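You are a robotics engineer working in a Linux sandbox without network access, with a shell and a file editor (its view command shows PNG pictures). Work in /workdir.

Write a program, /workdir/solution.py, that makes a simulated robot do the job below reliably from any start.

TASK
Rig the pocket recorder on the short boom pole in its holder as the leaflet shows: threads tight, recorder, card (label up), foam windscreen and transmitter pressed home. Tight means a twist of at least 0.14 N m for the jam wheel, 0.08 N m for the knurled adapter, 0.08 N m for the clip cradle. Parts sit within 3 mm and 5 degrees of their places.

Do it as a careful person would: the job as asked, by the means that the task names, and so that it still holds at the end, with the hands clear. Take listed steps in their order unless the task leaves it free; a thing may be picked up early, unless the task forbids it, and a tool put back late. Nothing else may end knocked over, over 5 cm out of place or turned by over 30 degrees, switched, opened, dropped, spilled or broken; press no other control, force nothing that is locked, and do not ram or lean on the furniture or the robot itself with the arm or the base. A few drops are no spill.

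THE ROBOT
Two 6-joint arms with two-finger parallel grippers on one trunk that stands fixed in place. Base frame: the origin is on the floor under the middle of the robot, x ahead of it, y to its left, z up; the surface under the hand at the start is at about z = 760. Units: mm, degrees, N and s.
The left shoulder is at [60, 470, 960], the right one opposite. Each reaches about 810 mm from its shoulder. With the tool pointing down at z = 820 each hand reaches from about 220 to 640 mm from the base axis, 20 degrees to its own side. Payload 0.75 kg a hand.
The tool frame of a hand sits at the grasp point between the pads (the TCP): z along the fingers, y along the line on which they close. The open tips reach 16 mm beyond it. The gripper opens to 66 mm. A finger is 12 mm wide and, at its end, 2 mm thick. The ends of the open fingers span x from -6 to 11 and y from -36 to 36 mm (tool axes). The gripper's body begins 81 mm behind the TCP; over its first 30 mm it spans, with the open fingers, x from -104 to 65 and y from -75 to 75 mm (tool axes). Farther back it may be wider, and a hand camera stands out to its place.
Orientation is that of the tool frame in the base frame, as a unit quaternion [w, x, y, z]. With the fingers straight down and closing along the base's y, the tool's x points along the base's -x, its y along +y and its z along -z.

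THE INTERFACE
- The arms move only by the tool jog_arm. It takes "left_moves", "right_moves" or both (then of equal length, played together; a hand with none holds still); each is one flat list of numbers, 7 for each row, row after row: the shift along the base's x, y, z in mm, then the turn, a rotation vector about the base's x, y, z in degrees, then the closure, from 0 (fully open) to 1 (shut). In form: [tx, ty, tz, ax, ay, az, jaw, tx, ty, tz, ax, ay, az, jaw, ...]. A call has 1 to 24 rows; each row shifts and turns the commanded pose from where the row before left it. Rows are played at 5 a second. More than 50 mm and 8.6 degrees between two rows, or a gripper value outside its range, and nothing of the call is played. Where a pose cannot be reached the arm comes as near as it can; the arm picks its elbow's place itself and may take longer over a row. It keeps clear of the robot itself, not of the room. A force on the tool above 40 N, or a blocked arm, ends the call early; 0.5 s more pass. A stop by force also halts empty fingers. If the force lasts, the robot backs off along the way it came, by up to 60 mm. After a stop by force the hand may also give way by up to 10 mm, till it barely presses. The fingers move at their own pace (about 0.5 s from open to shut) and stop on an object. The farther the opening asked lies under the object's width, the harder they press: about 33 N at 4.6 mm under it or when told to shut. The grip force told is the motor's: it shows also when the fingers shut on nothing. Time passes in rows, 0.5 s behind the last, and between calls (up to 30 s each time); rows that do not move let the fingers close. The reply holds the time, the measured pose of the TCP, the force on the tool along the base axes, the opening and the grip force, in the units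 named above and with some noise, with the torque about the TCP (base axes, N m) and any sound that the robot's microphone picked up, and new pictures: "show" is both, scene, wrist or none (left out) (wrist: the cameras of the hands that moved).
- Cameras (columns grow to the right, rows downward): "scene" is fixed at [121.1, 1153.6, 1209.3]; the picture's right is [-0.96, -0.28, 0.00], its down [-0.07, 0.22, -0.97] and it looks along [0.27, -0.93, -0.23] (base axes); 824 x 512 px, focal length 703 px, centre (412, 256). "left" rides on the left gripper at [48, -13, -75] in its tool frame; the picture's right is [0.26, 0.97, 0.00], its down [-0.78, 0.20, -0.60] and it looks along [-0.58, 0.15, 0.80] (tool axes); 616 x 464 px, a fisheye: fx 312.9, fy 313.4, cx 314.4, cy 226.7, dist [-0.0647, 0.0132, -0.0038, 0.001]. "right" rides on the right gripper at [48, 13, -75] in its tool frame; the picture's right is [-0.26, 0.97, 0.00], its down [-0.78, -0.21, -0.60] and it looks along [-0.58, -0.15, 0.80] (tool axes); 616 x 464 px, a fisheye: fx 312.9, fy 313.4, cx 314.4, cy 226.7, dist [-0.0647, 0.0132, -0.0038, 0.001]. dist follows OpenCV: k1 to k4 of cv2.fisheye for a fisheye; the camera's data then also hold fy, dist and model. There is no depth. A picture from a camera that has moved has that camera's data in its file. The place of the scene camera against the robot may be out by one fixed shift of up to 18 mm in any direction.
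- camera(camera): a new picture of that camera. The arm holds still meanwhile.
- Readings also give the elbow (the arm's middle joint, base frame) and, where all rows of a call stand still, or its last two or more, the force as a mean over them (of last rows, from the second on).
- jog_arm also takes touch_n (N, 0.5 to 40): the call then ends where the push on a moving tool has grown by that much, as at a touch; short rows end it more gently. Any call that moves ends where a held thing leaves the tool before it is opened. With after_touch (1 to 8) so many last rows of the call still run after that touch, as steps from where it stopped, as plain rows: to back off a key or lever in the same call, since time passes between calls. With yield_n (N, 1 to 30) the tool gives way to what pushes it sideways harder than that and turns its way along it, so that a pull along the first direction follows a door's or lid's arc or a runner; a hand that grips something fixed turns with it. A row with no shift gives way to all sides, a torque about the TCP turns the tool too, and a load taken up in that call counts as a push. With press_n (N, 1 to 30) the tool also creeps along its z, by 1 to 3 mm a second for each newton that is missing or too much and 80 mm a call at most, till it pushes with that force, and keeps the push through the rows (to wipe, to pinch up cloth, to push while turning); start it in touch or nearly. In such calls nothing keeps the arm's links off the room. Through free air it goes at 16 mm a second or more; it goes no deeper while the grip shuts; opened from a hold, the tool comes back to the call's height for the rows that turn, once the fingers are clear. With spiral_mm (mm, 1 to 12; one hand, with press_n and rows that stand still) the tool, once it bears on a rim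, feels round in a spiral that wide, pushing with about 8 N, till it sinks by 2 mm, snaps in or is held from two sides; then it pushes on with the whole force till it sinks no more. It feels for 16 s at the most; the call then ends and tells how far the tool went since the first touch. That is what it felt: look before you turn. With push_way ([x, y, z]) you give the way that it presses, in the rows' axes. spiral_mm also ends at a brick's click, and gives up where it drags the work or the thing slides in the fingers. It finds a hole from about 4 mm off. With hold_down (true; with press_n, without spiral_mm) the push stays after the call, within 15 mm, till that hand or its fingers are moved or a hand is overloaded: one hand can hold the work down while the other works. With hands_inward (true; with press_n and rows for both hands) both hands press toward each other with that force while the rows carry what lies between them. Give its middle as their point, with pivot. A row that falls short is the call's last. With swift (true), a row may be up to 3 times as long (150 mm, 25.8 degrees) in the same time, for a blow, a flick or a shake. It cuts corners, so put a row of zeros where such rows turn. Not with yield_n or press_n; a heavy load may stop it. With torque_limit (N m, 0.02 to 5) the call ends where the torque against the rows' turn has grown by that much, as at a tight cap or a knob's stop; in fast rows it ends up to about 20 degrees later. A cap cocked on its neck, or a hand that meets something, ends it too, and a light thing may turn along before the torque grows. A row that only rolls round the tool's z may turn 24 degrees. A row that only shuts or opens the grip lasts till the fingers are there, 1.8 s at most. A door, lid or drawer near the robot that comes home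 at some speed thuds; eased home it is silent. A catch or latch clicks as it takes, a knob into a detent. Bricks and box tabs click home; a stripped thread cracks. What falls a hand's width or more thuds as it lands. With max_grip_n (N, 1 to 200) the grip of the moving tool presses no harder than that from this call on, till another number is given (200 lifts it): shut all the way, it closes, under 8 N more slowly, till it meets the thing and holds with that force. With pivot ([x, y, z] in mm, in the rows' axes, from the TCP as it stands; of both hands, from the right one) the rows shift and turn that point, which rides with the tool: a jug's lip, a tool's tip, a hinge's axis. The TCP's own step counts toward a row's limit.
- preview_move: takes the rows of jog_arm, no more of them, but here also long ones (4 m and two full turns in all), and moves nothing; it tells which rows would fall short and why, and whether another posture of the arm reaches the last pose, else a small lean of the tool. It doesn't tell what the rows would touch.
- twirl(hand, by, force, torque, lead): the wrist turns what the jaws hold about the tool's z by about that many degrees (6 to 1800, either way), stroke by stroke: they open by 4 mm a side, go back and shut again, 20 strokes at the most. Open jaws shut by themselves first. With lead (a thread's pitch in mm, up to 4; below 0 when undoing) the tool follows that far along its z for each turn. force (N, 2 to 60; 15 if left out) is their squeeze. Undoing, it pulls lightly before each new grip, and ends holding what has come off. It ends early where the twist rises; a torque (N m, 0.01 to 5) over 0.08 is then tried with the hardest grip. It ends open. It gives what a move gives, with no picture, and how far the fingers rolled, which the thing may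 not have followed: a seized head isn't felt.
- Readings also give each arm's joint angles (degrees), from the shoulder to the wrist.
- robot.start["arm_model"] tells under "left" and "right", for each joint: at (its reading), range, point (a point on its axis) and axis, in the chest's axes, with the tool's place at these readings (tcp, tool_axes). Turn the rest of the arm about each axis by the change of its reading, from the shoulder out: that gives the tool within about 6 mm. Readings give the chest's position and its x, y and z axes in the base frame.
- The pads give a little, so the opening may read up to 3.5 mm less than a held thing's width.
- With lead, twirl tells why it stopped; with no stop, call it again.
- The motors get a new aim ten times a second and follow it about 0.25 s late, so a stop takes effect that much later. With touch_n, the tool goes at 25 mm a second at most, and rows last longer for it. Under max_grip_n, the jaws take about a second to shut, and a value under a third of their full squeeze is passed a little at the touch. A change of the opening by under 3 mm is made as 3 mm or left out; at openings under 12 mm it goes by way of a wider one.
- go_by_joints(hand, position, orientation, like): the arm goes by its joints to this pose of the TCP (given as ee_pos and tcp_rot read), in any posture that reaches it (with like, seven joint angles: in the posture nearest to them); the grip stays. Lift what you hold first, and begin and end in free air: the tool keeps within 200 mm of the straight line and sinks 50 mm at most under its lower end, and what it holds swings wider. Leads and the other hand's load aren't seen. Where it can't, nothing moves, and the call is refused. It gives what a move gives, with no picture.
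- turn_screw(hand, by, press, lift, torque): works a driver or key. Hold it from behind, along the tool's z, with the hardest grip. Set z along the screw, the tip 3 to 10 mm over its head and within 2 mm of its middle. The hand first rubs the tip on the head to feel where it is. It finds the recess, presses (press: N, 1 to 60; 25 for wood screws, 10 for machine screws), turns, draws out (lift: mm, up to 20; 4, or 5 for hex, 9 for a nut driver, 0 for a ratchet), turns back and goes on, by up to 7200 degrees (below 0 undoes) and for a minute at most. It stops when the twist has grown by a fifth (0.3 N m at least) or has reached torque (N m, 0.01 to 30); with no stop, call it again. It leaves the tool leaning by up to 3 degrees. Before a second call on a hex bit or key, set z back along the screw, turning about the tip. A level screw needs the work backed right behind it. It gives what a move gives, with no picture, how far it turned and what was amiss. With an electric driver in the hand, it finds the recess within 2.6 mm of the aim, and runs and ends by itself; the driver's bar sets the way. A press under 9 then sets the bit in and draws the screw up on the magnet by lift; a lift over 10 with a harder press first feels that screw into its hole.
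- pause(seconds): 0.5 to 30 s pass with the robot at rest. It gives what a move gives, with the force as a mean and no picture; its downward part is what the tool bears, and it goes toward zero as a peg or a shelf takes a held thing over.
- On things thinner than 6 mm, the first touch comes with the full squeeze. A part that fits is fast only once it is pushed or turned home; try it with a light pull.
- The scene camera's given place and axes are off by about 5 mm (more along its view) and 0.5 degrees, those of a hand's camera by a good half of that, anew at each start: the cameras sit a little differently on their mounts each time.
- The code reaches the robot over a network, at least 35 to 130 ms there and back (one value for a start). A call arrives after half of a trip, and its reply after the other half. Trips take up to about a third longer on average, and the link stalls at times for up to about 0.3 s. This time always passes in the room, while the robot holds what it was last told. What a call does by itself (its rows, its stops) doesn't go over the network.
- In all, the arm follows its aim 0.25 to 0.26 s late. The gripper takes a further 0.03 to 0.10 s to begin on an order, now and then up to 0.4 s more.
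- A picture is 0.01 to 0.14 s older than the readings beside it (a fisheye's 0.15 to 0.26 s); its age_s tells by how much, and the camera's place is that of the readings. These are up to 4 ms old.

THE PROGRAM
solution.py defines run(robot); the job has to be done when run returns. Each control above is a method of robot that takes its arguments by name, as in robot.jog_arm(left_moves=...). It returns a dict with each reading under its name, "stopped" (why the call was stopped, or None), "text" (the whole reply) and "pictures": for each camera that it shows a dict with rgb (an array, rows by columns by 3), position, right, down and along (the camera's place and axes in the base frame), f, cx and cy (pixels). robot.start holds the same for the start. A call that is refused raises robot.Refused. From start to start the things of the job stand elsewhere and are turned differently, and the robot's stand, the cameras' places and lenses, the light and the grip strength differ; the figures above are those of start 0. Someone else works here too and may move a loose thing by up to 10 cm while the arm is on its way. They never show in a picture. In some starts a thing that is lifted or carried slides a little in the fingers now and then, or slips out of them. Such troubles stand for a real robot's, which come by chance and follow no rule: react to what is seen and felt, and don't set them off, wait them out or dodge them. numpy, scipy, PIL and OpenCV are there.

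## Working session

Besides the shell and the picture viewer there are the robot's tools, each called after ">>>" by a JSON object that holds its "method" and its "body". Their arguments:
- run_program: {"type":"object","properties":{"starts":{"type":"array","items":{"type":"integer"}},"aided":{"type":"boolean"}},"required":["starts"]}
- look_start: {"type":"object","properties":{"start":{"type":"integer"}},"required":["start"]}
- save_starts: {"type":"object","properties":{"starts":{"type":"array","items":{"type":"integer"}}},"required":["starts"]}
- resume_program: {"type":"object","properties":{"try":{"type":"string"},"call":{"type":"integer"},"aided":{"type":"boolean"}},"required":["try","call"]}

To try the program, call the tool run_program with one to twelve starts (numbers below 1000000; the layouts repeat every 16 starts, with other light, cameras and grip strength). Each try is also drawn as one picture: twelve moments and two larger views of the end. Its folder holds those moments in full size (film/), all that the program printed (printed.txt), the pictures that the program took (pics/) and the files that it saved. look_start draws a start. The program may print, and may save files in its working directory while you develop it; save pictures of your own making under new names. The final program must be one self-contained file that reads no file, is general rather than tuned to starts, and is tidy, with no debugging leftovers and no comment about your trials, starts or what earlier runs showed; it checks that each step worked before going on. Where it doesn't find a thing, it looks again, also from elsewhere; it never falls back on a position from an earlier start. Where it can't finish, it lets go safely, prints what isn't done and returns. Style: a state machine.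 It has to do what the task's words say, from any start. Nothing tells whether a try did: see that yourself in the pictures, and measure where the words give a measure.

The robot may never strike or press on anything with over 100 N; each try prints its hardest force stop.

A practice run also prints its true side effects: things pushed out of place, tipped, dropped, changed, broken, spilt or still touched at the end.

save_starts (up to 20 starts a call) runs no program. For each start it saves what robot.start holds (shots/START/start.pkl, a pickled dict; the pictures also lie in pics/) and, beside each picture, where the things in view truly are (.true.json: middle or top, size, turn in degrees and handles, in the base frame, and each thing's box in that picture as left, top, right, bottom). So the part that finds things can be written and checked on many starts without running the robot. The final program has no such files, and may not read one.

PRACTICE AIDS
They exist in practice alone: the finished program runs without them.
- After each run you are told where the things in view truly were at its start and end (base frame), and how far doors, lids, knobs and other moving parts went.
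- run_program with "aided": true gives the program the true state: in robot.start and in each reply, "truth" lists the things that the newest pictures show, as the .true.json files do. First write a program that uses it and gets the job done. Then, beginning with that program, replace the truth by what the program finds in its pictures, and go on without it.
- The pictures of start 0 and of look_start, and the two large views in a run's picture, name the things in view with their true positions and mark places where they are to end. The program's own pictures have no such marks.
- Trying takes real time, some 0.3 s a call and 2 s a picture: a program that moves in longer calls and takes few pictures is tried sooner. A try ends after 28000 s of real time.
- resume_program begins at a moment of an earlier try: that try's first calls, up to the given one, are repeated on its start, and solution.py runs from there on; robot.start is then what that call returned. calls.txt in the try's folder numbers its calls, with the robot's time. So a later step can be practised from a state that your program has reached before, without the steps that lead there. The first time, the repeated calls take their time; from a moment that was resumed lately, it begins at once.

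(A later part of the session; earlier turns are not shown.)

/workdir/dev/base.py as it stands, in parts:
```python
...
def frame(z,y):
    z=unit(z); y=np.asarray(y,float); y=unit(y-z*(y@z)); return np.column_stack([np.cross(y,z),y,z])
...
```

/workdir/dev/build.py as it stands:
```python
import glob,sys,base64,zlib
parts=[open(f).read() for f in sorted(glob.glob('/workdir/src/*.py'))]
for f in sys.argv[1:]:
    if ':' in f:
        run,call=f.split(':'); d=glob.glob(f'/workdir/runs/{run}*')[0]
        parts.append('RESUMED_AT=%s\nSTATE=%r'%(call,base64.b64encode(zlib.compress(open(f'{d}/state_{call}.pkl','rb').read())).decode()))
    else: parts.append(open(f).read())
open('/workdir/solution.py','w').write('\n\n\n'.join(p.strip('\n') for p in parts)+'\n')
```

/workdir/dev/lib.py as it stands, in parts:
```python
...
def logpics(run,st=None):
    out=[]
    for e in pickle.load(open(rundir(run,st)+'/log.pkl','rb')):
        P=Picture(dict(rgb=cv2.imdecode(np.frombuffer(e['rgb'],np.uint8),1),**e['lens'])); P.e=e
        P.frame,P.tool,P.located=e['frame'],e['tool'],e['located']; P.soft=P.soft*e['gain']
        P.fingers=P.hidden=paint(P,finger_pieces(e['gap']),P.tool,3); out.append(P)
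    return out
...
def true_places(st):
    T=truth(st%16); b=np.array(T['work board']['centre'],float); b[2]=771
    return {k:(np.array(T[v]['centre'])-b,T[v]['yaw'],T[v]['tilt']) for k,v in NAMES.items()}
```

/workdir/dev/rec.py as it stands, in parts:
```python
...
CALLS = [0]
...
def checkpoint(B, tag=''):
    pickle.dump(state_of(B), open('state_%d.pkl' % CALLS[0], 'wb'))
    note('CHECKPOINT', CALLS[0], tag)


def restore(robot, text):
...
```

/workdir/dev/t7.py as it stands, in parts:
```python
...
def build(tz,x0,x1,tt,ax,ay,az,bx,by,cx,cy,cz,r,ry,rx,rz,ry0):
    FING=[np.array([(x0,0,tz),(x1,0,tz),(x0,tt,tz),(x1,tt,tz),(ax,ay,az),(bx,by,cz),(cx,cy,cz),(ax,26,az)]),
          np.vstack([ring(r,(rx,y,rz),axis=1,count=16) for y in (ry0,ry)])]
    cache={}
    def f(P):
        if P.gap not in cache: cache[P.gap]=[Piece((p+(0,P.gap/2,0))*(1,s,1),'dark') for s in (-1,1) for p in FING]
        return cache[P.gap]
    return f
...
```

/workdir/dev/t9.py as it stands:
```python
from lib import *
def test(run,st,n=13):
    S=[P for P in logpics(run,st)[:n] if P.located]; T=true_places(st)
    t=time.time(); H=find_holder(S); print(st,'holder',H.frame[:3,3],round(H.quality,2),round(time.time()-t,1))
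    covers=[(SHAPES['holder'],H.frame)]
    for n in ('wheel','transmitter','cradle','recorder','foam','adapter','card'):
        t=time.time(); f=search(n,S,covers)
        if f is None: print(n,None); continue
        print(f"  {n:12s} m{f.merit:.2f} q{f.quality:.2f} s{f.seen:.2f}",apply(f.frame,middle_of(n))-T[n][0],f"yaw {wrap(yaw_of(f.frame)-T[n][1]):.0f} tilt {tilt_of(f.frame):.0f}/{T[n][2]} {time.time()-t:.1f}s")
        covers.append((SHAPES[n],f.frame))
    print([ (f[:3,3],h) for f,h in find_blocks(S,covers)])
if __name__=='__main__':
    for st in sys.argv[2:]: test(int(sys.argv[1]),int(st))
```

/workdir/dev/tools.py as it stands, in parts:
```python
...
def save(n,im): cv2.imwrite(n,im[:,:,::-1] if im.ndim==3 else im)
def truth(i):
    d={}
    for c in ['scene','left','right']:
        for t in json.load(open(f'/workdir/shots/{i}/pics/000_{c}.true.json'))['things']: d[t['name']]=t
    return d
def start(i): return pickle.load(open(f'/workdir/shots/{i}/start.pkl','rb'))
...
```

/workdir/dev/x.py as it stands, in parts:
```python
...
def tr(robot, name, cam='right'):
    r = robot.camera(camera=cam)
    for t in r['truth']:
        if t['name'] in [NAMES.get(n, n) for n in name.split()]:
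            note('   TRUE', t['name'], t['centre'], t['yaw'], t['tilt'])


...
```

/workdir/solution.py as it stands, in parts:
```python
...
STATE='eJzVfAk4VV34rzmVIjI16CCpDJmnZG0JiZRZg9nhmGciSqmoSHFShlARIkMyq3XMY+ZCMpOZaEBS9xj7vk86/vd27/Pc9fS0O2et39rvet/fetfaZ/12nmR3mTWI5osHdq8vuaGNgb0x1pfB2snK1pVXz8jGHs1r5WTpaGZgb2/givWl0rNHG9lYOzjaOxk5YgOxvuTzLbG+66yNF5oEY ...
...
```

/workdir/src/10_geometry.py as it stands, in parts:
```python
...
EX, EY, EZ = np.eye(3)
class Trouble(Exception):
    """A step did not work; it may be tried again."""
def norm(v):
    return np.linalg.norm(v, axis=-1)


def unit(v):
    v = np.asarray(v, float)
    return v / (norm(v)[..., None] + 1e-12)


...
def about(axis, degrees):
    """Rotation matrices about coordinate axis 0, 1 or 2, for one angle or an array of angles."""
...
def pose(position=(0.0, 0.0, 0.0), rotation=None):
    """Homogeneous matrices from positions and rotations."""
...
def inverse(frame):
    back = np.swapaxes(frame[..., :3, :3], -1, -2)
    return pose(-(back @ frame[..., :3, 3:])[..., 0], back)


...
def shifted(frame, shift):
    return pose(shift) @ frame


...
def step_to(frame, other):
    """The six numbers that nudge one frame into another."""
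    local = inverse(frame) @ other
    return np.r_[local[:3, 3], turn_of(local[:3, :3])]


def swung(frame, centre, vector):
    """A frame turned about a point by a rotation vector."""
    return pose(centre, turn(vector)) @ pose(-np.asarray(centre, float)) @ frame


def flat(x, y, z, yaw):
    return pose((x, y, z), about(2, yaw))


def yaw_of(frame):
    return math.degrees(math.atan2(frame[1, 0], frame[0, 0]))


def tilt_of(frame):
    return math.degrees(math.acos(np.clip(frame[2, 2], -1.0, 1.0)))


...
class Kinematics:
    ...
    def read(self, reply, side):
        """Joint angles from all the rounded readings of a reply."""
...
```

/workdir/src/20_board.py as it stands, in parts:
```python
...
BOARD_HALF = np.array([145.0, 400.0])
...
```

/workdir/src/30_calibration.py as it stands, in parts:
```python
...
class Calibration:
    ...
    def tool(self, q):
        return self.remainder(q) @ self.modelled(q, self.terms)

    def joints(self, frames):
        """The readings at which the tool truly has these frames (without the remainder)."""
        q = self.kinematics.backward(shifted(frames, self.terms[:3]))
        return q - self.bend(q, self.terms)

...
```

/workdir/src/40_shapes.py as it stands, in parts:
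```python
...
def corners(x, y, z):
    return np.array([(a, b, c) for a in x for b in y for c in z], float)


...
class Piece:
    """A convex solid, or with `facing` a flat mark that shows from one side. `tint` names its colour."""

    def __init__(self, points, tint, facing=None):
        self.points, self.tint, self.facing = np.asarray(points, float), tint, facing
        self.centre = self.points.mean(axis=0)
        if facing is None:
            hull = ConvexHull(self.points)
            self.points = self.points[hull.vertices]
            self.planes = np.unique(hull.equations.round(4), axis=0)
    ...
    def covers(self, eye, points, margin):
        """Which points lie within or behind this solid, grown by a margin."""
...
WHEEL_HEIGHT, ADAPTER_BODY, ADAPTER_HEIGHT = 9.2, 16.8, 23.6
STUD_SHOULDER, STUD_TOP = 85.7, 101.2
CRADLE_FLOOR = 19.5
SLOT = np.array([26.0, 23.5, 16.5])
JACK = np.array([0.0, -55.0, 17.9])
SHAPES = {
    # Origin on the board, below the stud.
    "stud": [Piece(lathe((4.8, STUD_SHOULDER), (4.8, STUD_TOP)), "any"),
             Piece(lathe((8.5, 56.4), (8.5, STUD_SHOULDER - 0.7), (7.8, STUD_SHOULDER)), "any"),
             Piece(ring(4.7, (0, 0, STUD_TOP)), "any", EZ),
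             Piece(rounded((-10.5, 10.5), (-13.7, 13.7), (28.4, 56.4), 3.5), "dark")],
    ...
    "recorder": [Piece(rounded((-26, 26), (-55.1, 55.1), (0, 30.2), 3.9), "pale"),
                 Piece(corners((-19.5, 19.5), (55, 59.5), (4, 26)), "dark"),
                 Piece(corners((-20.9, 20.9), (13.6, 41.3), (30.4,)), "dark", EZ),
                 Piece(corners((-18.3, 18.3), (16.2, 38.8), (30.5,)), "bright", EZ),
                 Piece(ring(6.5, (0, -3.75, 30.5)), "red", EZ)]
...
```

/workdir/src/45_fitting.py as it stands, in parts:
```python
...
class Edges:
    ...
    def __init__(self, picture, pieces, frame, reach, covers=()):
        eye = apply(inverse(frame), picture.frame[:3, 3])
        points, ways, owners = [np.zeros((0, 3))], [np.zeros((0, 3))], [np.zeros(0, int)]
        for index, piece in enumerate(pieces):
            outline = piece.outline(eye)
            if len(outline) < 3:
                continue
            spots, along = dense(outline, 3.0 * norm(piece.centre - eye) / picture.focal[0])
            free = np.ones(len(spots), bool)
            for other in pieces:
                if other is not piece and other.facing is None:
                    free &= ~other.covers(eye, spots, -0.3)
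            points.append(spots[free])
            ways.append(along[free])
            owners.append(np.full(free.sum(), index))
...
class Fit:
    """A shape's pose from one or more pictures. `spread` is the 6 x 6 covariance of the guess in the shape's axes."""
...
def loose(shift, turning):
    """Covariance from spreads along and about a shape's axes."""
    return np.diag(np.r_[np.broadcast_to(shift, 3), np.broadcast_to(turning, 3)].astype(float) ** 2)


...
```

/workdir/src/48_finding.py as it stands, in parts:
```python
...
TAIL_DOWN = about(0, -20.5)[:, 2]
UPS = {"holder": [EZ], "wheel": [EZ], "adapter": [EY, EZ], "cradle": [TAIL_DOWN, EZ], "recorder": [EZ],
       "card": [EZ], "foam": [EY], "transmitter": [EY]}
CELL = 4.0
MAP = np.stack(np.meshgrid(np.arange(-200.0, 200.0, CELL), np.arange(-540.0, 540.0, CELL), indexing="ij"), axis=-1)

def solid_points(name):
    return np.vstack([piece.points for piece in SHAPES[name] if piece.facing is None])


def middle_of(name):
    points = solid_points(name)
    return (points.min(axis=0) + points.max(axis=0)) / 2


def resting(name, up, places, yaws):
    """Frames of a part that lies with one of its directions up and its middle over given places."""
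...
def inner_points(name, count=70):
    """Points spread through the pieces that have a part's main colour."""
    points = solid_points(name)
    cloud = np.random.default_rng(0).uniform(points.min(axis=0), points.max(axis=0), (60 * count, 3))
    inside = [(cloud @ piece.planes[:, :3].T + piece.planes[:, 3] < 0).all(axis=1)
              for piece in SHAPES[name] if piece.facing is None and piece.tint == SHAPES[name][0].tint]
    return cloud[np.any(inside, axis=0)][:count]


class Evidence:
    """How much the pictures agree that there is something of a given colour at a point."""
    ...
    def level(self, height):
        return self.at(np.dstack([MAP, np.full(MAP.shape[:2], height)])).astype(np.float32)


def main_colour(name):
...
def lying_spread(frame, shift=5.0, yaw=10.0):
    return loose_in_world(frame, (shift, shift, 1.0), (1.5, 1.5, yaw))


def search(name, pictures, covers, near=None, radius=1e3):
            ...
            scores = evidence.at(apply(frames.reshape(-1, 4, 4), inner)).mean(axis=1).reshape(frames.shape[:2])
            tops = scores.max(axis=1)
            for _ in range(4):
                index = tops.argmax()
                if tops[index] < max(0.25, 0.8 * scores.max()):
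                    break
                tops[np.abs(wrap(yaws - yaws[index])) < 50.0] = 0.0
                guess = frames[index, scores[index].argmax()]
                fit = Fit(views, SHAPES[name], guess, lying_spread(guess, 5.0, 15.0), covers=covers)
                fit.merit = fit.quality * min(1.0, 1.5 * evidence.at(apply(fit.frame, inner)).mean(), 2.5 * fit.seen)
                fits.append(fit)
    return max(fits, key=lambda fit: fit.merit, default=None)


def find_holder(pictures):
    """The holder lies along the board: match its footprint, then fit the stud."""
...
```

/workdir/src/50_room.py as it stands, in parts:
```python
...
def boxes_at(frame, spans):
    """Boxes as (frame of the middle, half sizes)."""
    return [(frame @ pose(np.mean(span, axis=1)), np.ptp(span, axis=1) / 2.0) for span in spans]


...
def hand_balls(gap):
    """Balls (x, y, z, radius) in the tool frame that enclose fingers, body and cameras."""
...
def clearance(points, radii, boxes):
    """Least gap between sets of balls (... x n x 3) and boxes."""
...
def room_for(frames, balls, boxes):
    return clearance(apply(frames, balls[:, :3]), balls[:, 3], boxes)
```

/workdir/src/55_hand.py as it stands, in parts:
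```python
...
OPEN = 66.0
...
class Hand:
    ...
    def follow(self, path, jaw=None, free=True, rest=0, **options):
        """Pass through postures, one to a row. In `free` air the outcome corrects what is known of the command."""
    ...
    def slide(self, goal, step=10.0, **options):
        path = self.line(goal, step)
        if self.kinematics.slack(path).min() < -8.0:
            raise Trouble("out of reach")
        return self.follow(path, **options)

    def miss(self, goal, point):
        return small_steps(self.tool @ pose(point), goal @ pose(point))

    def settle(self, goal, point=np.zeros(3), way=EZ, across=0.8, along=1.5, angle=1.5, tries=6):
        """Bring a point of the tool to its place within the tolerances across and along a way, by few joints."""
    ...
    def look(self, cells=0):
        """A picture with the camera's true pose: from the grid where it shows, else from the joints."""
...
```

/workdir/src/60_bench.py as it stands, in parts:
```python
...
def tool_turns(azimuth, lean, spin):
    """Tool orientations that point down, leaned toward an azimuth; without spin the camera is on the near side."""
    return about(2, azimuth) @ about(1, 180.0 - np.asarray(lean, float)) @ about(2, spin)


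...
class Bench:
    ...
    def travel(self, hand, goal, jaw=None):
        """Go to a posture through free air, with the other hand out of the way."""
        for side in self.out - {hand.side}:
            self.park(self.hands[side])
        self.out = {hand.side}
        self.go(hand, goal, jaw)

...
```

```bash
cd /workdir/dev; cat ../runs/012*/notes.txt | cut -c1-250
```

```text
CHECKPOINT 103 
stroke0.11 c 117 z 89.3 yaw 100.2 Mz 0.12 defl 0.59 gap 46.9 7.4
[0.09 0.09 0.1  0.1  0.08 0.1  0.1  0.11 0.1  0.05 0.11 0.12]
   TRUE jam wheel [438.0, -150.0, 865.0] 22.0 0
CHECKPOINT 125 
stroke1.11 c 139 z 90.7 yaw 100.1 Mz 0.13 defl 0.40 gap 46.9 8.5
[0.09 0.07 0.06 0.06 0.1  0.12 0.07 0.1  0.11 0.11 0.12 0.13]
   TRUE jam wheel [438.0, -150.0, 864.0] -159.0 0
CHECKPOINT 148 
stroke2.11 c 162 z 89.0 yaw 100.6 Mz 0.15 defl 0.82 gap 46.9 7.2
[0.11 0.09 0.08 0.11 0.16 0.06 0.09 0.09 0.1  0.11 0.12 0.15]
   TRUE jam wheel [438.0, -150.0, 863.0] 22.0 0
CHECKPOINT 171 
stroke3.11 c 185 z 89.1 yaw 99.9 Mz 0.13 defl 0.11 gap 46.9 7.9
[0.08 0.07 0.1  0.07 0.08 0.06 0.08 0.05 0.13 0.14 0.08 0.13]
   TRUE jam wheel [438.0, -150.0, 862.0] -158.0 0
CHECKPOINT 190 
stroke4.11 c 204 z 87.0 yaw 99.7 Mz 0.13 defl -0.29 gap 46.9 7.9
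[0.06 0.1  0.07 0.13 0.1  0.18 0.07 0.1  0.07 0.06 0.1  0.13]
   TRUE jam wheel [438.0, -150.0, 862.0] 21.0 0
CHECKPOINT 209 
stroke5.11 c 223 z 86.7 yaw 100.8 Mz 0.32 defl 1.10 gap 46.9 8.4
[0.09 0.11 0.1  0.08 0.12 0.04 0.06 0.06 0.09 0.09 0.19 0.32]
   TRUE jam wheel [438.0, -150.0, 861.0] -158.0 0
CHECKPOINT 227 
stroke6.4 c 234 z 86.7 yaw -154.6 Mz 0.26 defl 0.52 gap 46.9 8.0
[0.22 0.34 0.24 0.31 0.26]
   TRUE jam wheel [438.0, -150.0, 861.0] -165.0 0
tight8 c 237 z 86.5 yaw -158.0 Mz 0.18 defl 0.10 gap 46.5 7.1
tight8 c 238 z 86.2 yaw -161.0 Mz 0.17 defl -0.00 gap 46.2 5.6
tight8 c 239 z 86.5 yaw -164.0 Mz 0.22 defl 0.11 gap 45.5 7.6
tight8 c 240 z 86.6 yaw -166.5 Mz 0.34 defl 0.58 gap 45.5 8.0
   TRUE jam wheel [438.0, -150.0, 861.0] -165.0 0
   TRUE short boom pole [438.0, 8.0, 821.0] 180.0 0
tight14 c 243 z 86.5 yaw -169.1 Mz 0.59 defl 0.85 gap 45.8 15.3
tight14 c 244 z 86.7 yaw -172.1 Mz 0.64 defl 0.83 gap 46.2 13.9
tight14 c 245 z 86.6 yaw -174.9 Mz 0.68 defl 1.10 gap 46.2 15.3
tight14 c 246 z 86.8 yaw -177.8 Mz 0.68 defl 1.16 gap 46.5 15.1
   TRUE jam wheel [437.0, -150.0, 861.0] -165.0 0
   TRUE short boom pole [438.0, 7.0, 821.0] 180.0 0
tight20 c 249 z 86.8 yaw 178.6 Mz 0.38 defl 0.78 gap 46.2 17.2
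tight20 c 250 z 86.9 yaw 175.7 Mz 0.48 defl 0.95 gap 45.5 15.6
tight20 c 251 z 87.0 yaw 172.4 Mz 0.16 defl 0.55 gap 45.5 15.0
tight20 c 252 z 86.9 yaw 168.7 Mz 0.17 defl 0.02 gap 45.1 16.8
   TRUE jam wheel [437.0, -150.0, 861.0] -165.0 0
   TRUE short boom pole [437.0, 7.0, 821.0] 180.0 0
tight200 c 255 z 86.9 yaw 166.8 Mz 0.40 defl 0.90 gap 45.1 27.7
tight200 c 256 z 86.8 yaw 164.2 Mz 0.62 defl 1.29 gap 44.8 28.3
tight200 c 257 z 86.8 yaw 162.0 Mz 0.97 defl 1.95 gap 45.1 28.4
tight200 c 258 z 86.9 yaw 158.7 Mz 0.88 defl 1.48 gap 45.5 28.8
   TRUE jam wheel [437.0, -150.0, 861.0] -165.0 0
   TRUE short boom pole [437.0, 7.0, 821.0] 180.0 0
```

```bash
cd /workdir/dev
python t9.py 8 10; python - <<'E'
from lib import *
S=logpics(8)[:12]
H=find_holder(S); cov=[(SHAPES['holder'],H.frame)]
ims=[]
for n,h in (('recorder',15),('cradle',20)):
    ims.append((255*Evidence(S,main_colour(n),cov).level(h)[::-1,::-1]).astype(np.uint8))
a=cv2.resize(np.vstack(ims),None,fx=3,fy=3); a=np.dstack([a]*3)
b=np.hstack([cv2.resize(np.clip(P.soft,0,255).astype(np.uint8),(405,305)) for P in S[9:11]])
save('/tmp/a.png',np.vstack([a,b]))
E
```

```text
10 holder [75.23  0.58  1.38] 0.43 0.4
  wheel        m0.93 q0.93 s1.00 [-0.28 -0.1  -0.04] yaw 166 tilt 1/0 0.1s
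  transmitter  m0.80 q0.80 s1.00 [-0.6  -0.52  0.36] yaw -0 tilt 90/90 0.3s
  cradle       m0.59 q0.59 s1.00 [-0.65  2.1  -0.56] yaw -0 tilt 21/21 2.0s
  recorder     m0.29 q0.29 s0.99 [ 3.09 17.64 -1.5 ] yaw -0 tilt 1/0 1.7s
  foam         m0.56 q0.56 s1.00 [-1.19 -1.49 -0.34] yaw -0 tilt 90/90 0.4s
  adapter      m0.64 q0.64 s1.00 [-0.08  0.19  0.17] yaw -6 tilt 90/90 0.6s
  card         m0.64 q0.64 s1.00 [-0.76 -0.2   0.86] yaw -180 tilt 1/0 0.3s
[(array([-104.,  282.,    8.]), array([ 6., 16.,  8.])), (array([ -74., -280.,    8.]), array([ 8., 22.,  8.]))]
```

View /tmp/a.png

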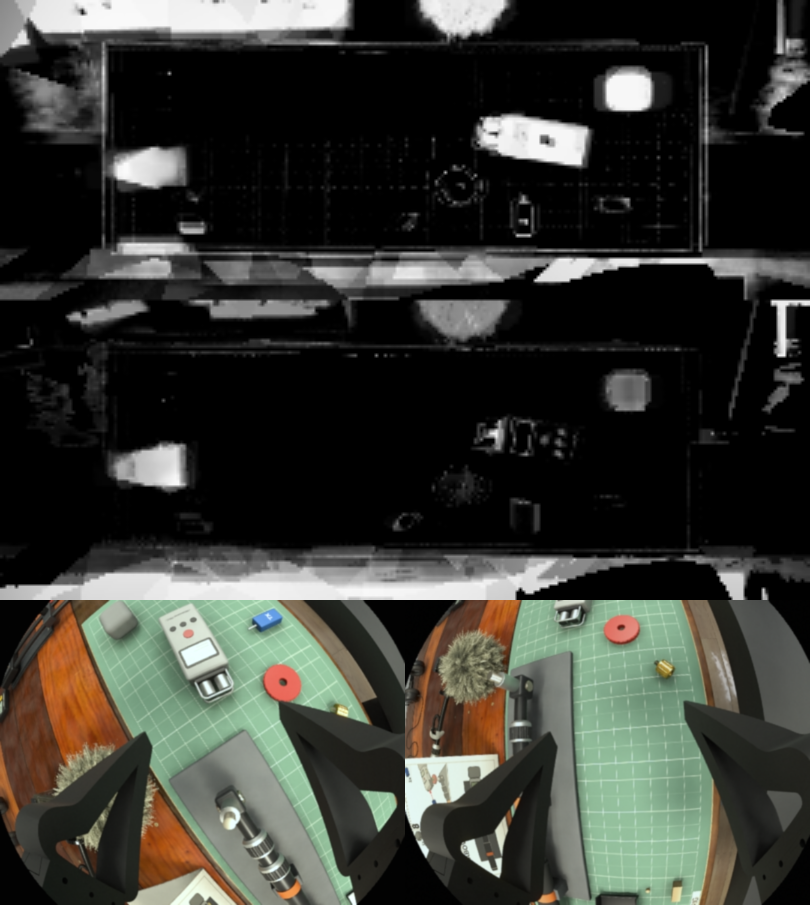

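```bash
cd /workdir; python - <<'E'
import re
def sub(f,a,b):
    s=open(f).read(); assert a in s,(f,a); open(f,'w').write(s.replace(a,b))
sub('src/40_shapes.py','''                 Piece(corners((-19.5, 19.5), (55, 59.5), (4, 26)), "dark"),
''','''                 Piece(corners((-19.5, 19.5), (55, 59.5), (4, 26)), "dark"),
                 Piece(corners((-19, 19), (59.5, 80), (5, 25)), None),
''')
sub('src/40_shapes.py','''`tint` names its colour."""''','''`tint` names its colour, if it has one."""''')
sub('src/45_fitting.py','''            if len(outline) < 3:
''','''            if len(outline) < 3 or piece.tint is None:
''')
sub('src/48_finding.py','piece.tint == SHAPES[name][0].tint]','piece.tint in (None, SHAPES[name][0].tint)]')
sub('src/48_finding.py','np.arange(-200.0, 200.0, CELL)','np.arange(-152.0, 156.0, CELL)')
sub('src/48_finding.py','lying_spread(guess, 5.0, 15.0), covers=covers)','lying_spread(guess, 6.0, 15.0), (14, 10, 7, 5, 3, 2, 2), covers)')
E
cat > src/70_handling.py <<'E'
# ----------------------------------------------------------------------------------------------------------------------
# Taking parts, and setting them down where another grip is needed
# ----------------------------------------------------------------------------------------------------------------------
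PAD, TIP = 4.0, 15.5
WIDTHS = {"wheel": 47.0, "adapter": 18.0, "cradle": 58.4, "recorder": 52.0, "card": 2.1, "foam": 58.0,
          "transmitter": 20.0}


def pinches(point, turns, bite):
    """Tool frames with the pads at a point and the finger tips `bite` mm beyond it."""
    pad = np.stack(np.broadcast_arrays(PAD, 0.0, TIP - np.asarray(bite, float)), axis=-1)
    return pose(point - (turns @ pad[..., None])[..., 0], turns)


def ring_grips(turns, low, high):
    """Grips round an upright cylinder between two heights, with the finger tips just over the lower one."""
    upright, sideways = np.abs(turns[..., 2, 2]), np.abs(turns[..., 2, 0])
    height = np.minimum(high - 2.0, low + 1.2 + 5.0 * upright + 5.0 * sideways)
    bite = np.maximum((height - low - 1.2 - 5.0 * sideways) / upright, 1.5)
    return pinches(np.multiply.outer(height, EZ), turns, bite)


def grips(name):
    """The ways to hold a part, as tool frames in the part's axes, and how much each is worse than the best."""
    def family(azimuths, leans):
        azimuth, lean, spin = corners(azimuths, leans, (0.0, 180.0)).T
        return tool_turns(azimuth, lean, spin), np.abs(lean)

    if name == "wheel":
        turns, lean = family(np.arange(0, 360, 15), np.arange(0, 50, 8))
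        return ring_grips(turns, 0.0, WHEEL_HEIGHT), lean / 45.0
    if name == "adapter":
        turns, lean = family(np.arange(0, 360, 30), (0, 10, 20, 30, 38, 44, 50, 56, 62))
        return pinches(9.0 * EZ, turns, 6.0), lean / 60.0
    if name == "cradle":
        turns, lean = family((90, -90), np.arange(0, 62, 4))
        return pinches((0.0, -24.0, 28.0), turns, 5.0), lean / 45.0
    if name == "recorder":
        turns, lean = family((90, -90), np.arange(0, 56, 4))
        return pinches((0.0, 8.0, 16.0), turns, 8.0), lean / 45.0
    if name == "card":
        turns, lean = family((0, 180), np.arange(0, 50, 4))
        return pinches((0.0, 0.0, 28.0), turns, 3.0), lean / 40.0
    turns, lean = family((-90, 90), np.arange(36, 140, 4))
    if name == "foam":
        return pinches((0.0, 0.0, 27.0), turns, 7.0), np.abs(lean - 75.0) / 60.0
    return pinches((0.0, 0.0, 36.0), turns, 3.0), np.abs(lean - 70.0) / 60.0


def jaw_for(name):
    return min(OPEN, WIDTHS[name] + 16.0)


def squared_up(name, frame):
    """The frame of a round part that lies on its side, rolled so that its y points up."""
    if name != "adapter" or abs(frame[2, 2]) > 0.7:
        return frame
    side = unit(np.cross(EZ, frame[:3, 2]))
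    return pose(frame[:3, 3], np.column_stack([side, np.cross(frame[:3, 2], side), frame[:3, 2]]))


class Handler(Bench):
    def ease(self, hand, tools, jaw, boxes):
        """How comfortably a hand passes through rows of tool frames (... x steps x 4 x 4): -inf if it cannot."""
        q = hand.calibration.joints(tools)
        slack = hand.kinematics.slack(q).min(axis=-1)
        good = (slack > 3.0) & (np.abs(np.diff(q, axis=-2)).max(axis=(-1, -2)) < 60.0)
        ease = np.full(slack.shape, -np.inf)
        if good.any():
            balls = hand_balls(jaw)
            balls[:, 3] += np.clip((TIP - balls[:, 2] - 10.0) / 12.0, 0.0, 6.0)
            room = room_for(tools[good], balls, boxes[1:]).min(axis=-1) - 1.5
            floor = room_for(tools[good], balls, boxes[:1]).min(axis=-1)
            ease[good] = np.where((room > 0.0) & (floor > 0.0), np.minimum(slack[good] / 12.0, 1.5)
                                  + np.minimum(room / 6.0, 1.0) + np.minimum(q[good][..., 4].min(axis=-1) / 40.0, 0.7), -np.inf)
        return ease

    def ease_of_taking(self, hand, name, frames, tools):
        """The same for taking a part from places (or leaving it there) by each of several grips."""
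        at = frames[..., None, :, :] @ tools
        steps = np.stack([at @ pose((0.0, 0.0, -50.0)), at, shifted(at, (0.0, 0.0, 35.0))], axis=-3)
        ease = self.ease(hand, steps, jaw_for(name), self.boxes(name))
        return np.where(np.abs(at[..., 2, 1]) < 0.1, ease, -np.inf)

    def free_places(self, name, count):
        """Frames in which a part could rest on the open board."""
        reach = norm(solid_points(name) - middle_of(name)).max()
        places = self.random.uniform(-1.0, 1.0, (3000, 2)) * (BOARD_HALF - 0.7 * reach - 10.0)
        room = clearance(np.c_[places, np.full(len(places), 6.0)][:, None], 0.0, self.boxes(name)[1:])
        places = places[room > reach + 14.0][:count]
        ups = [up for up in UPS[name][:1 + (name == "adapter")]]
        return np.array([resting(name, ups[index % len(ups)], place, self.random.uniform(-180.0, 180.0))
                         for index, place in enumerate(places)])

    def plan(self, name, ways, without=()):
        """How to get a part along one of several ways (frames x steps): (hand, grip, way, None) if one grip will do,
        else (hand, grip, None, place) to set it down first."""
        tools, cost = grips(name)
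        boxes = self.boxes(name, *without)
        at_goal, taking, best = {}, {}, (-np.inf, None)
        for side, hand in self.hands.items():
            at_goal[side] = self.ease(hand, ways[None] @ tools[:, None, None], WIDTHS[name] + 8.0, boxes) - cost[:, None]
            taking[side] = self.ease_of_taking(hand, name, self.parts[name], tools)
            total = at_goal[side] + taking[side][:, None]
            grip, way = np.unravel_index(total.argmax(), total.shape)
            if total[grip, way] > best[0]:
                best = (total[grip, way], (hand, tools[grip], ways[way], None))
        if best[0] > 4.0:
            return best[1]
        places = self.free_places(name, 260)
        onward, central = np.full(len(places), -np.inf), np.zeros(len(places))
        for side, hand in self.hands.items():
            useful = np.argsort(-at_goal[side].max(axis=1))[:min(60, np.isfinite(at_goal[side].max(axis=1)).sum())]
            if len(useful):
                ease = self.ease_of_taking(hand, name, places, tools[useful]) + at_goal[side].max(axis=1)[useful]
                onward = np.maximum(onward, ease.max(axis=1))
        if np.isfinite(onward).any():
            central = -0.01 * norm(places[:, :3, 3] - places[onward.argmax(), :3, 3])
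        for side, hand in self.hands.items():
            useful = np.argsort(cost - taking[side])[:min(60, np.isfinite(taking[side]).sum())]
            if len(useful):
                ease = self.ease_of_taking(hand, name, places, tools[useful]) + (taking[side] - 0.3 * cost)[useful]
                total = np.where(np.isfinite(onward), onward - 0.7, central - 20.0)[:, None] + 0.25 * (ease - 6.0)
                place, grip = np.unravel_index(total.argmax(), total.shape)
                if total[place, grip] > best[0]:
                    best = (total[place, grip], (hand, tools[useful[grip]], None, places[place]))
        if best[1] is None:
            raise Trouble("no grip reaches the " + name)
        return best[1]

    def refit(self, name, pictures, shift=3.0, yaw=6.0):
        """Correct the place of a lying part from new pictures. False if it is not there."""
        guess = self.parts[name]
        fit = Fit(pictures, SHAPES[name], guess, lying_spread(guess, shift, yaw), (14, 10, 7, 5, 3, 2, 2), self.covers(name))
        note('refit', name, step_to(guess, fit.frame), round(fit.quality, 2), round(fit.seen, 2))
        if fit.quality < 0.35 or fit.seen < 0.3:
            return False
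        self.parts[name] = squared_up(name, fit.frame)
        return True

    def inspect(self, hand, shift=2.0, turning=3.0):
        """Look how the load sits in the fingers."""
        picture = hand.look()
        fit = Fit([picture], SHAPES[hand.load], picture.tool @ hand.seat, loose(shift, turning), (16, 10, 7, 5, 3, 2, 2))
        note('inspect', hand.load, step_to(hand.seat, inverse(picture.tool) @ fit.frame), round(fit.quality, 2), round(fit.seen, 2), np.sqrt(np.diag(fit.spread)), hand.gap)
        if fit.quality > 0.25:
            hand.seat = inverse(picture.tool) @ fit.frame
        return picture

    def take(self, hand, name, grip):
        self.travel(hand, hand.calibration.joints(self.parts[name] @ grip @ pose((0.0, 0.0, -50.0))), OPEN)
        if not self.refit(name, [hand.look()]):
            del self.parts[name]
            raise Trouble("the %s is no longer where it was" % name)
        goal, pad = self.parts[name] @ grip, np.array([PAD, 0.0, TIP - 5.0])
        near = goal @ pose((0.0, 0.0, -22.0))
        hand.slide(near, jaw=jaw_for(name))
        hand.settle(near, pad, goal[:3, 1], across=3.0, along=1.2)
        hand.slide(goal, 5.0)
        hand.settle(goal, pad, EZ, across=1.6, along=1.0)
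        note('take', name, hand.miss(goal, pad), hand.force)
        hand.grip(0.0)
        hand.load, hand.seat = name, inverse(hand.tool) @ self.parts.pop(name)
        hand.seat[1, 3] = inverse(grip)[1, 3]
        hand.slide(shifted(hand.tool, (0.0, 0.0, 35.0)), 7.0)
        self.inspect(hand)

    def release(self, hand, back=45.0):
        name = hand.load
        self.parts[name], hand.load = squared_up(name, hand.tool @ hand.seat), None
        hand.grip(min(OPEN, hand.gap + 12.0))
        hand.slide(hand.tool @ pose((0.0, 0.0, -back)))

    def set_down(self, hand, place):
        self.travel(hand, hand.calibration.joints(shifted(place, (0.0, 0.0, 25.0)) @ inverse(hand.seat)))
        self.inspect(hand)
        hand.slide(shifted(place, (0.0, 0.0, -0.8)) @ inverse(hand.seat), 4.0, free=False)
        self.release(hand)

    def fetch(self, name, ways, without=()):
        """Get a part into a hand that can take it along one of the ways. Gives that hand and way."""
        for _ in range(5):
            hand, grip, way, place = self.plan(name, ways, without)
            note('plan', name, hand.side, 'grip', grip[:3, 2], grip[:3, 0], 'relay' if way is None else 'direct', None if place is None else (place[:3, 3], round(yaw_of(place)), round(tilt_of(place))))
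            self.take(hand, name, grip)
            if way is not None:
                return hand, way
            self.set_down(hand, place)
        raise Trouble("found no good grip on the " + name)
E
cd dev; python t9.py 8 10 | grep -E "recorder|cradle"; python t9.py 7 0 8 | grep -E "recorder|cradle"
cat >> lib.py <<'E'
def note(*a): print(*a)
class FakeRobot:
    def __init__(s,st): s.start=start(st)
def true_frames(st):
    T=true_places(st); out={}
    out['holder']=flat(75.3,.2,0,0); out['stud']=flat(75.3,.2,0,0)
    def put(n,up,yaw_dir,axis):
        F=resting(n,up,T[n][0][:2],0.0); d=F[:3,axis]; out[n]=squared_up(n,resting(n,up,T[n][0][:2],yaw_dir-math.degrees(math.atan2(d[1],d[0]))))
    put('wheel',EZ,0,0); put('adapter',EY,T['adapter'][1]-90,2); put('cradle',TAIL_DOWN if T['cradle'][2]>10 else EZ,T['cradle'][1]+90,1)
    put('recorder',EZ,T['recorder'][1]+90,1); put('card',EZ,180,1); put('foam',EY,0,2); put('transmitter',EY,180,2)
    return out
def fake(st,cls=None):
    B=(cls or Handler)(FakeRobot(st)); T=truth(st); b=np.array(T['work board']['centre'],float); b[2]=771; B.board=b
    for h in B.hands.values(): h.calibration.terms[:3]=b
    B.parts=true_frames(st); B.fixtures=boxes_at(np.eye(4),[((-112,-100),(266,298),(0,16)),((-83,-67),(-300,-260),(0,14))])
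    return B
E
cat > t10.py <<'E'
from lib import *
def desc(B,name,p):
    hand,grip,way,place=p
    t=(B.parts[name]@grip); s=f"{hand.side[0]} lean{180-tilt_of(t):.0f}"
    if way is not None:
        g=way[1]@grip; q=hand.calibration.joints(g); return s+f" ->lean{180-tilt_of(g):.0f} sl{hand.kinematics.slack(q):.0f}"
    return s+f" relay({place[0,3]:.0f},{place[1,3]:.0f},t{tilt_of(place):.0f})"
for st in range(16):
    B=fake(st); s=B.parts['stud']; line=f'{st:2d} '; t0=time.time()
    zc=STUD_SHOULDER+WHEEL_HEIGHT+ADAPTER_BODY
    rec=s@flat(0,-8,zc+CRADLE_FLOOR,180)
    card=rec@pose(SLOT,np.column_stack([EY,EZ,EX]))@pose((0,0,-28))
    foam=rec@pose((0,55,15),np.column_stack([-EX,EZ,EY]))
    tx=rec@pose(JACK,np.column_stack([EX,EZ,-EY]))@pose((0,0,-13.8))
    lin=lambda F,*zs:np.array([[F@pose((0,0,z)) for z in zs]])
    jobs={'wheel':(np.array([[s@flat(0,0,z,a) for z in (120,92)] for a in range(0,360,15)]),s@flat(0,0,STUD_SHOULDER,0)),
      'adapter':(np.array([[s@flat(0,0,z,a+d) for z,d in ((120,0),(100,0),(100,-30),(100,-60))] for a in range(0,360,15)]),s@flat(0,0,STUD_SHOULDER+WHEEL_HEIGHT,0)),
      'cradle':(np.array([[s@flat(0,0,zc+z,180+d) for z,d in ((25,0),(4,0),(4,-30),(4,-60))]]),s@flat(0,0,zc,180)),
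      'recorder':(lin(rec,40,0),rec),'card':(lin(card,45,12),card),'foam':(lin(foam,45,0),foam),'transmitter':(lin(tx,35,0),tx)}
    for n,(ways,final) in jobs.items():
        line+=f'|{n[:3]} '
        for k in range(4):
            try: p=B.plan(n,ways,('recorder',) if n in ('card','foam','transmitter') else ())
            except Trouble as e: line+='FAIL'; break
            line+=desc(B,n,p)+' '
            if p[2] is not None: break
            B.parts[n]=squared_up(n,p[3])
        B.parts[n]=final
    print(line,f'{time.time()-t0:.0f}s')
E
python t10.py
```

```text
  cradle       m0.58 q0.58 s1.00 [-0.65  2.11 -0.56] yaw -0 tilt 21/21 1.1s
  recorder     m0.73 q0.73 s1.00 [ 2.71 12.11 -0.51] yaw 0 tilt 2/0 0.4s
  cradle       m0.58 q0.58 s1.00 [-0.34  1.09 -1.08] yaw 1 tilt 1/0 1.1s
  recorder     m0.67 q0.67 s1.00 [ 3.52 12.69  0.02] yaw 0 tilt 0/0 0.6s
  cradle       m0.82 q0.82 s1.00 [-0.7   1.97 -0.03] yaw 0 tilt 20/21 0.9s
  recorder     m0.74 q0.74 s1.00 [12.58 -4.56 -0.26] yaw -0 tilt 0/0 0.5s
 0 |whe r lean16 ->lean16 sl23 |ada l lean34 relay(-94,108,t0) r lean20 ->lean20 sl27 |cra l lean16 relay(-91,-74,t20) r lean12 ->lean32 sl22 |rec r lean8 relay(46,-167,t0) r lean24 ->lean24 sl25 |car r lean0 ->lean90 sl33 |foa r lean10 ->lean10 sl7 |tra r lean10 relay(-19,20,t90) l lean54 ->lean54 sl11  6s
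 1 |whe r lean0 ->lean0 sl21 |ada FAIL|cra l lean16 relay(-61,109,t20) r lean4 ->lean16 sl24 |rec r lean8 ->lean8 sl26 |car r lean0 ->lean90 sl35 |foa r lean10 ->lean10 sl31 |tra r lean30 ->lean30 sl28  4s
 2 |whe l lean24 ->lean24 sl23 |ada l lean34 relay(-56,154,t0) l lean30 ->lean30 sl27 |cra l lean0 relay(-64,-75,t20) r lean20 ->lean40 sl22 |rec r lean24 ->lean24 sl16 |car r lean0 ->lean90 sl25 |foa r lean10 relay(23,-335,t90) r lean14 ->lean14 sl28 |tra r lean18 relay(-99,98,t90) l lean18 ->lean18 sl26  8s
 3 |whe r lean0 ->lean0 sl28 |ada r lean52 ->lean38 sl29 |cra l lean8 relay(-92,199,t20) r lean16 ->lean4 sl25 |rec r lean0 ->lean0 sl32 |car r lean0 ->lean90 sl39 |foa r lean10 ->lean10 sl38 |tra r lean18 ->lean18 sl30  2s
 4 |whe l lean24 ->lean24 sl21 |ada r lean52 ->lean38 sl16 |cra l lean20 relay(-57,-86,t20) r lean4 ->lean16 sl26 |rec r lean8 ->lean8 sl29 |car r lean0 ->lean90 sl33 |foa r lean10 ->lean10 sl33 |tra r lean34 ->lean34 sl30  4s
 5 |whe r lean24 ->lean24 sl22 |ada FAIL|cra l lean12 relay(14,-139,t20) r lean20 ->lean40 sl22 |rec l lean40 ->lean40 sl23 |car r lean0 ->lean90 sl25 |foa r lean10 relay(23,-335,t90) r lean14 ->lean14 sl28 |tra r lean18 relay(-99,98,t90) l lean18 ->lean18 sl26  7s
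 6 |whe r lean0 ->lean0 sl28 |ada r lean52 ->lean38 sl29 |cra l lean0 relay(-60,179,t20) r lean16 ->lean4 sl25 |rec r lean0 ->lean0 sl34 |car r lean0 ->lean90 sl40 |foa r lean10 ->lean10 sl38 |tra r lean18 ->lean18 sl30  3s
 7 |whe l lean32 ->lean32 sl19 |ada l lean34 relay(-28,-56,t90) r lean52 ->lean38 sl18 |cra r lean16 ->lean36 sl29 |rec r lean20 ->lean20 sl25 |car r lean0 ->lean90 sl30 |foa r lean10 ->lean10 sl15 |tra r lean18 relay(-77,3,t90) l lean26 ->lean26 sl21  5s
 8 |whe l lean0 ->lean0 sl21 |ada l lean52 ->lean38 sl17 |cra l lean16 ->lean4 sl13 |rec l lean48 ->lean48 sl37 |car r lean16 ->lean90 sl18 |foa r lean10 relay(12,-325,t90) r lean34 ->lean34 sl18 |tra l lean22 ->lean22 sl42  2s
 9 |whe r lean0 ->lean0 sl42 |ada FAIL|cra r lean28 ->lean8 sl39 |rec r lean0 ->lean0 sl48 |car r lean0 ->lean90 sl40 |foa r lean10 ->lean10 sl51 |tra r lean2 ->lean2 sl39  4s
10 |whe r lean0 ->lean0 sl37 |ada r lean46 ->lean44 sl30 |cra l lean20 relay(-70,49,t20) r lean20 ->lean0 sl36 |rec r lean0 ->lean0 sl42 |car r lean0 ->lean90 sl42 |foa r lean10 ->lean10 sl47 |tra r lean6 ->lean6 sl33  4s
11 |whe r lean0 ->lean0 sl42 |ada r lean40 ->lean50 sl27 |cra r lean0 ->lean0 sl43 |rec r lean0 ->lean0 sl48 |car r lean0 ->lean90 sl40 |foa r lean10 ->lean10 sl51 |tra r lean2 ->lean2 sl39  2s
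12 |whe r lean0 ->lean0 sl34 |ada r lean28 ->lean62 sl23 |cra l lean12 relay(-65,155,t20) r lean20 ->lean0 sl34 |rec r lean0 ->lean0 sl40 |car r lean0 ->lean90 sl43 |foa r lean10 ->lean10 sl43 |tra r lean6 ->lean6 sl30  3s
13 |whe r lean16 ->lean16 sl22 |ada FAIL|cra l lean20 relay(-72,77,t20) r lean20 ->lean0 sl36 |rec r lean0 ->lean0 sl42 |car r lean0 ->lean90 sl41 |foa r lean10 ->lean10 sl47 |tra r lean6 ->lean6 sl33  5s
14 |whe r lean16 ->lean16 sl25 |ada FAIL|cra l lean20 relay(-91,87,t20) r lean16 ->lean36 sl29 |rec r lean20 ->lean20 sl26 |car r lean0 ->lean90 sl30 |foa r lean10 ->lean10 sl15 |tra r lean18 relay(-56,41,t90) l lean26 ->lean26 sl21  5s
15 |whe r lean0 ->lean0 sl42 |ada r lean40 ->lean50 sl27 |cra r lean0 ->lean0 sl43 |rec r lean0 ->lean0 sl47 |car r lean0 ->lean90 sl40 |foa r lean10 ->lean10 sl51 |tra r lean2 ->lean2 sl39  2s
```

```bash
cd /workdir; cat > dev/ed.py <<'E'
def sub(f,a,b):
    f='/workdir/src/'+f if '/' not in f else f
    import glob
    f=glob.glob(f+'*')[0]
    s=open(f).read(); assert s.count(a)>=1,(f,a); open(f,'w').write(s.replace(a,b))
E
cd dev; python - <<'E'
from ed import sub
sub('70','''        turns, lean = family(np.arange(0, 360, 30), (0, 10, 20, 30, 38, 44, 50, 56, 62))
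        return pinches(9.0 * EZ, turns, 6.0), lean / 60.0
''','''        turns, lean = map(np.concatenate, zip(family(np.arange(0, 360, 30), (0, 10, 20, 30, 40)),
                                              family((-90, 90), np.r_[44:60:3, 60:140:10])))
        return pinches(9.0 * EZ, turns, 6.0), np.maximum(lean / 60.0, (lean - 45.0) / 8.0)
''')
sub('70','''        return np.where(np.abs(at[..., 2, 1]) < 0.1, ease, -np.inf)''','''        return np.where(np.abs(at[..., 2, 1]) < 0.1, ease - (1.0 + at[..., 2, 2]), -np.inf)''')
sub('70','''np.argsort(cost - taking[side])''','''np.argsort(-taking[side])''')
sub('70','''(taking[side] - 0.3 * cost)[useful]''','''taking[side][useful]''')
sub('70','''onward - 0.7''','''onward - 1.8''')
sub('70','''if best[0] > 4.0:''','''if best[0] > 3.5:''')
E
python t10.py | sed 's/|whe[^|]*//; s/|rec[^|]*//; s/|car[^|]*//; s/|cra[^|]*//'
cat >> x.py <<'E'


def fix_parts(B):
    B.__class__ = Handler
    B.parts['recorder'] = flat(10.4, -183.1, 0, -9)
    B.parts['foam'] = pose((52, -301.3, 20.5), np.column_stack([EY, EZ, EX]))
    B.parts['adapter'] = squared_up('adapter', B.parts['adapter'])


def sh(h, tag):
    note(tag, 'c', CALLS[0], 'part', (h.tool @ h.seat)[:3, 3], 'tilt %.1f' % tilt_of(h.tool @ h.seat), 'yaw %.1f' % yaw_of(h.tool @ h.seat), 'F', h.force, 'spin %.2f' % (h.moment @ h.tool[:3, 2]), 'Mz %.2f' % h.moment[2], 'gap', h.gap)
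E
cat > e9.py <<'E'
def experiment(robot):
    B=restore(robot,STATE); fix_parts(B); h=B.hands['right']; s=B.parts['stud']; c=s[:3,3]
    h.grip(0); T=h.tool
    h.follow(h.joints(np.array([swung(T,c,(0,0,-a)) for a in (5,10,15)])),free=False); sh(h,'tight')
    h.grip(60); h.slide(h.tool@pose((0,0,-50))); B.parts['wheel']=s@flat(0,0,STUD_SHOULDER,0)
    ways=np.array([[s@flat(0,0,z,a+d) for z,d in ((120,0),(100,0),(100,-30),(100,-60))] for a in range(0,360,15)])
    h,way=B.fetch('adapter',ways)
    at=lambda z,d=0: pose(c+(0,0,z),about(2,d)@way[0][:3,:3])@inverse(h.seat)
    B.travel(h,h.calibration.joints(at(118)))
    B.inspect(h)
    h.slide(at(106),4); ok=h.settle(at(104),h.seat[:3,3],across=.6); sh(h,f'over {ok}')
    B.inspect(h); sh(h,'seen'); tr(robot,'adapter')
    checkpoint(B,'adapter over'); B.extra['way']=way
    for z in np.arange(102,88,-1.5):
        h.follow([h.joints(at(z))],free=False,rest=2); sh(h,f'z{z}')
        if h.force[2]>6: break
    B.inspect(h); sh(h,'seen'); tr(robot,'adapter')
    for k in range(1,5):
        h.follow([h.joints(at(z,-a)) for a in (20*k-13,20*k-6,20*k)],free=False,rest=2); sh(h,f'turn{20*k}')
    B.inspect(h); sh(h,'seen'); tr(robot,'adapter')
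    B.release(h); B.refit('adapter',[h.look()]); note(B.parts['adapter'][:3,3]); tr(robot,'adapter')
    checkpoint(B,'adapter started')
E
python build.py rec.py x.py 012:227 e9.py
```

```text
 0 |ada l lean34 relay(-94,108,t0) r lean20 ->lean20 sl27 |foa r lean10 ->lean10 sl7 |tra r lean2 relay(-91,45,t90) l lean54 ->lean54 sl11  5s
 1 |ada l lean40 relay(-113,-79,t90) r lean46 ->lean44 sl18 |foa r lean10 ->lean10 sl31 |tra r lean30 ->lean30 sl28  5s
 2 |ada l lean34 relay(-56,154,t0) l lean30 ->lean30 sl27 |foa r lean10 relay(23,-335,t90) r lean14 ->lean14 sl28 |tra r lean2 relay(-72,-21,t90) l lean18 ->lean18 sl24  8s
 3 |ada r lean50 ->lean40 sl28 |foa r lean10 ->lean10 sl38 |tra r lean18 ->lean18 sl30  2s
 4 |ada r lean43 ->lean47 sl14 |foa r lean10 ->lean10 sl33 |tra r lean34 ->lean34 sl30  3s
 5 |ada l lean20 relay(-79,-101,t90) r lean34 relay(99,-190,t0) r lean30 ->lean30 sl20 |foa r lean10 relay(15,-175,t90) r lean14 ->lean14 sl28 |tra r lean2 relay(-20,-8,t90) l lean18 ->lean18 sl26  9s
 6 |ada r lean50 ->lean40 sl28 |foa r lean10 ->lean10 sl38 |tra r lean18 ->lean18 sl30  3s
 7 |ada l lean0 relay(-82,176,t90) r lean50 ->lean40 sl15 |foa r lean10 ->lean10 sl15 |tra r lean2 relay(-77,3,t90) l lean26 ->lean26 sl21  5s
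 8 |ada l lean50 ->lean40 sl16 |foa r lean10 relay(12,-325,t90) r lean34 ->lean34 sl18 |tra l lean22 ->lean22 sl42  2s
 9 |ada r lean20 ->lean70 sl39 |foa r lean10 ->lean10 sl51 |tra r lean2 ->lean2 sl39  4s
10 |ada r lean46 ->lean44 sl30 |foa r lean10 ->lean10 sl47 |tra r lean6 ->lean6 sl33  4s
11 |ada r lean43 ->lean47 sl26 |foa r lean10 ->lean10 sl51 |tra r lean2 ->lean2 sl39  2s
12 |ada r lean20 ->lean70 sl33 |foa r lean10 ->lean10 sl43 |tra r lean6 ->lean6 sl30  5s
13 |ada r lean10 ->lean80 sl40 |foa r lean10 ->lean10 sl47 |tra r lean6 ->lean6 sl33  5s
14 |ada r lean10 relay(28,-347,t90) r lean50 ->lean40 sl15 |foa r lean10 ->lean10 sl15 |tra r lean2 relay(-56,41,t90) l lean26 ->lean26 sl21  5s
15 |ada r lean43 ->lean47 sl26 |foa r lean10 ->lean10 sl51 |tra r lean2 ->lean2 sl39  2s
```

>>> {"method": "resume_program", "body": {"try": "012_start10", "call": 227, "aided": true}}

```text
start 10: the program ran to its end; ended at 420 s after 40 calls; force stops 0; side effects: none; picture: runs/013_start10/film.png
truly, at the start (base frame, mm): jam wheel middle [312.0, -226.0, 776.0], turned -165.0 degrees; knurled adapter middle [267.0, -158.0, 780.0], turned 52.0 degrees; clip cradle middle [338.0, 187.0, 791.0], turned 3.0 degrees; pocket recorder middle [373.0, -333.0, 786.0], turned -9.0 degrees; recorder card middle [288.0, -430.0, 789.0], turned -90.0 degrees; foam windscreen middle [438.0, -450.0, 792.0], turned -90.0 degrees; plug-in transmitter middle [275.0, -310.0, 779.0], turned -90.0 degrees; short boom pole middle [438.0, 8.0, 821.0], turned -180.0 degrees; work board middle [363.0, -150.0, 773.0], turned -90.0 degrees; fur windscreen middle [565.0, -225.0, 812.0], turned 11.0 degrees; leaflet middle [625.0, 139.0, 893.0], turned -89.0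 degrees; level rocker middle [639.0, -258.0, 837.0], turned to -0.0 degrees (shut 0.0, open 8.0)
truly, at the end (base frame, mm): jam wheel middle [438.0, -150.0, 861.0], turned -165.0 degrees; knurled adapter middle [438.0, -150.0, 882.0], turned 92.0 degrees; clip cradle middle [337.0, 187.0, 791.0], turned 3.0 degrees; pocket recorder middle [373.0, -333.0, 786.0], turned -9.0 degrees; recorder card middle [288.0, -430.0, 789.0], turned -90.0 degrees; foam windscreen middle [438.0, -450.0, 792.0], turned -90.0 degrees; plug-in transmitter middle [275.0, -310.0, 779.0], turned -90.0 degrees; work board middle [363.0, -150.0, 773.0], turned -90.0 degrees; fur windscreen middle [565.0, -225.0, 812.0], turned 11.0 degrees; short boom pole middle [438.0, 8.0, 821.0], turned 180.0 degrees; level rocker middle [639.0, -258.0, 837.0], turned to -0.0 degrees (shut 0.0, open 8.0); audio recorder middle [654.0, -258.0, 801.0], turned 11.0 degrees; lock wheel middle [671.0, -206.0, 800.0], turned to 0.0 degrees (shut 0.0, open 180.0); card flap middle [666.0, -269.0, 836.0], turned to 0.9 degrees (shut 0.0, open 140.0); record key middle [661.0, -281.0, 821.0], slid to -0.0 (shut 0.0, open 1.0); play key middle [661.0, -281.0, 801.0], slid to -0.0 (shut 0.0, open 1.0)
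truly, parts that move: level rocker turns from 0 (shut) to 8 (open) degrees: -0 at the start, -0 to -0 on the way, -0 at the end; lock wheel turns from 0 (shut) to 180 (open) degrees: 0 at the start, 0 to 0 on the way, 0 at the end; card flap turns from 0 (shut) to 140 (open) degrees: 0.9 at the start, 0.9 to 0.9 on the way, 0.9 at the end; record key slides from 0 (shut) to 1 (open) mm: -0 at the start, -0 to -0 on the way, -0 at the end; play key slides from 0 (shut) to 1 (open) mm: -0 at the start, -0 to -0 on the way, -0 at the end; stop key slides from 0 (shut) to 1 (open) mm: -0 at the start, -0 to -0 on the way, -0 at the end
Traceback (most recent call last):
  File "solution.py", line 1615, in run
    experiment(Counted(robot))
    ~~~~~~~~~~^^^^^^^^^^^^^^^^
  File "solution.py", line 1748, in experiment
    B.release(h); B.refit('adapter',[h.look()]); note(B.parts['adapter'][:3,3]); tr(robot,'adapter')
    ~~~~~~~~~^^^
  File "solution.py", line 1543, in release
    hand.slide(hand.tool @ pose((0.0, 0.0, -back)))
    ~~~~~~~~~~^^^^^^^^^^^^^^^^^^^^^^^^^^^^^^^^^^^^^
  File "solution.py", line 1118, in slide
    raise Trouble("out of reach")
<run_path>.Trouble: out of reach
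```

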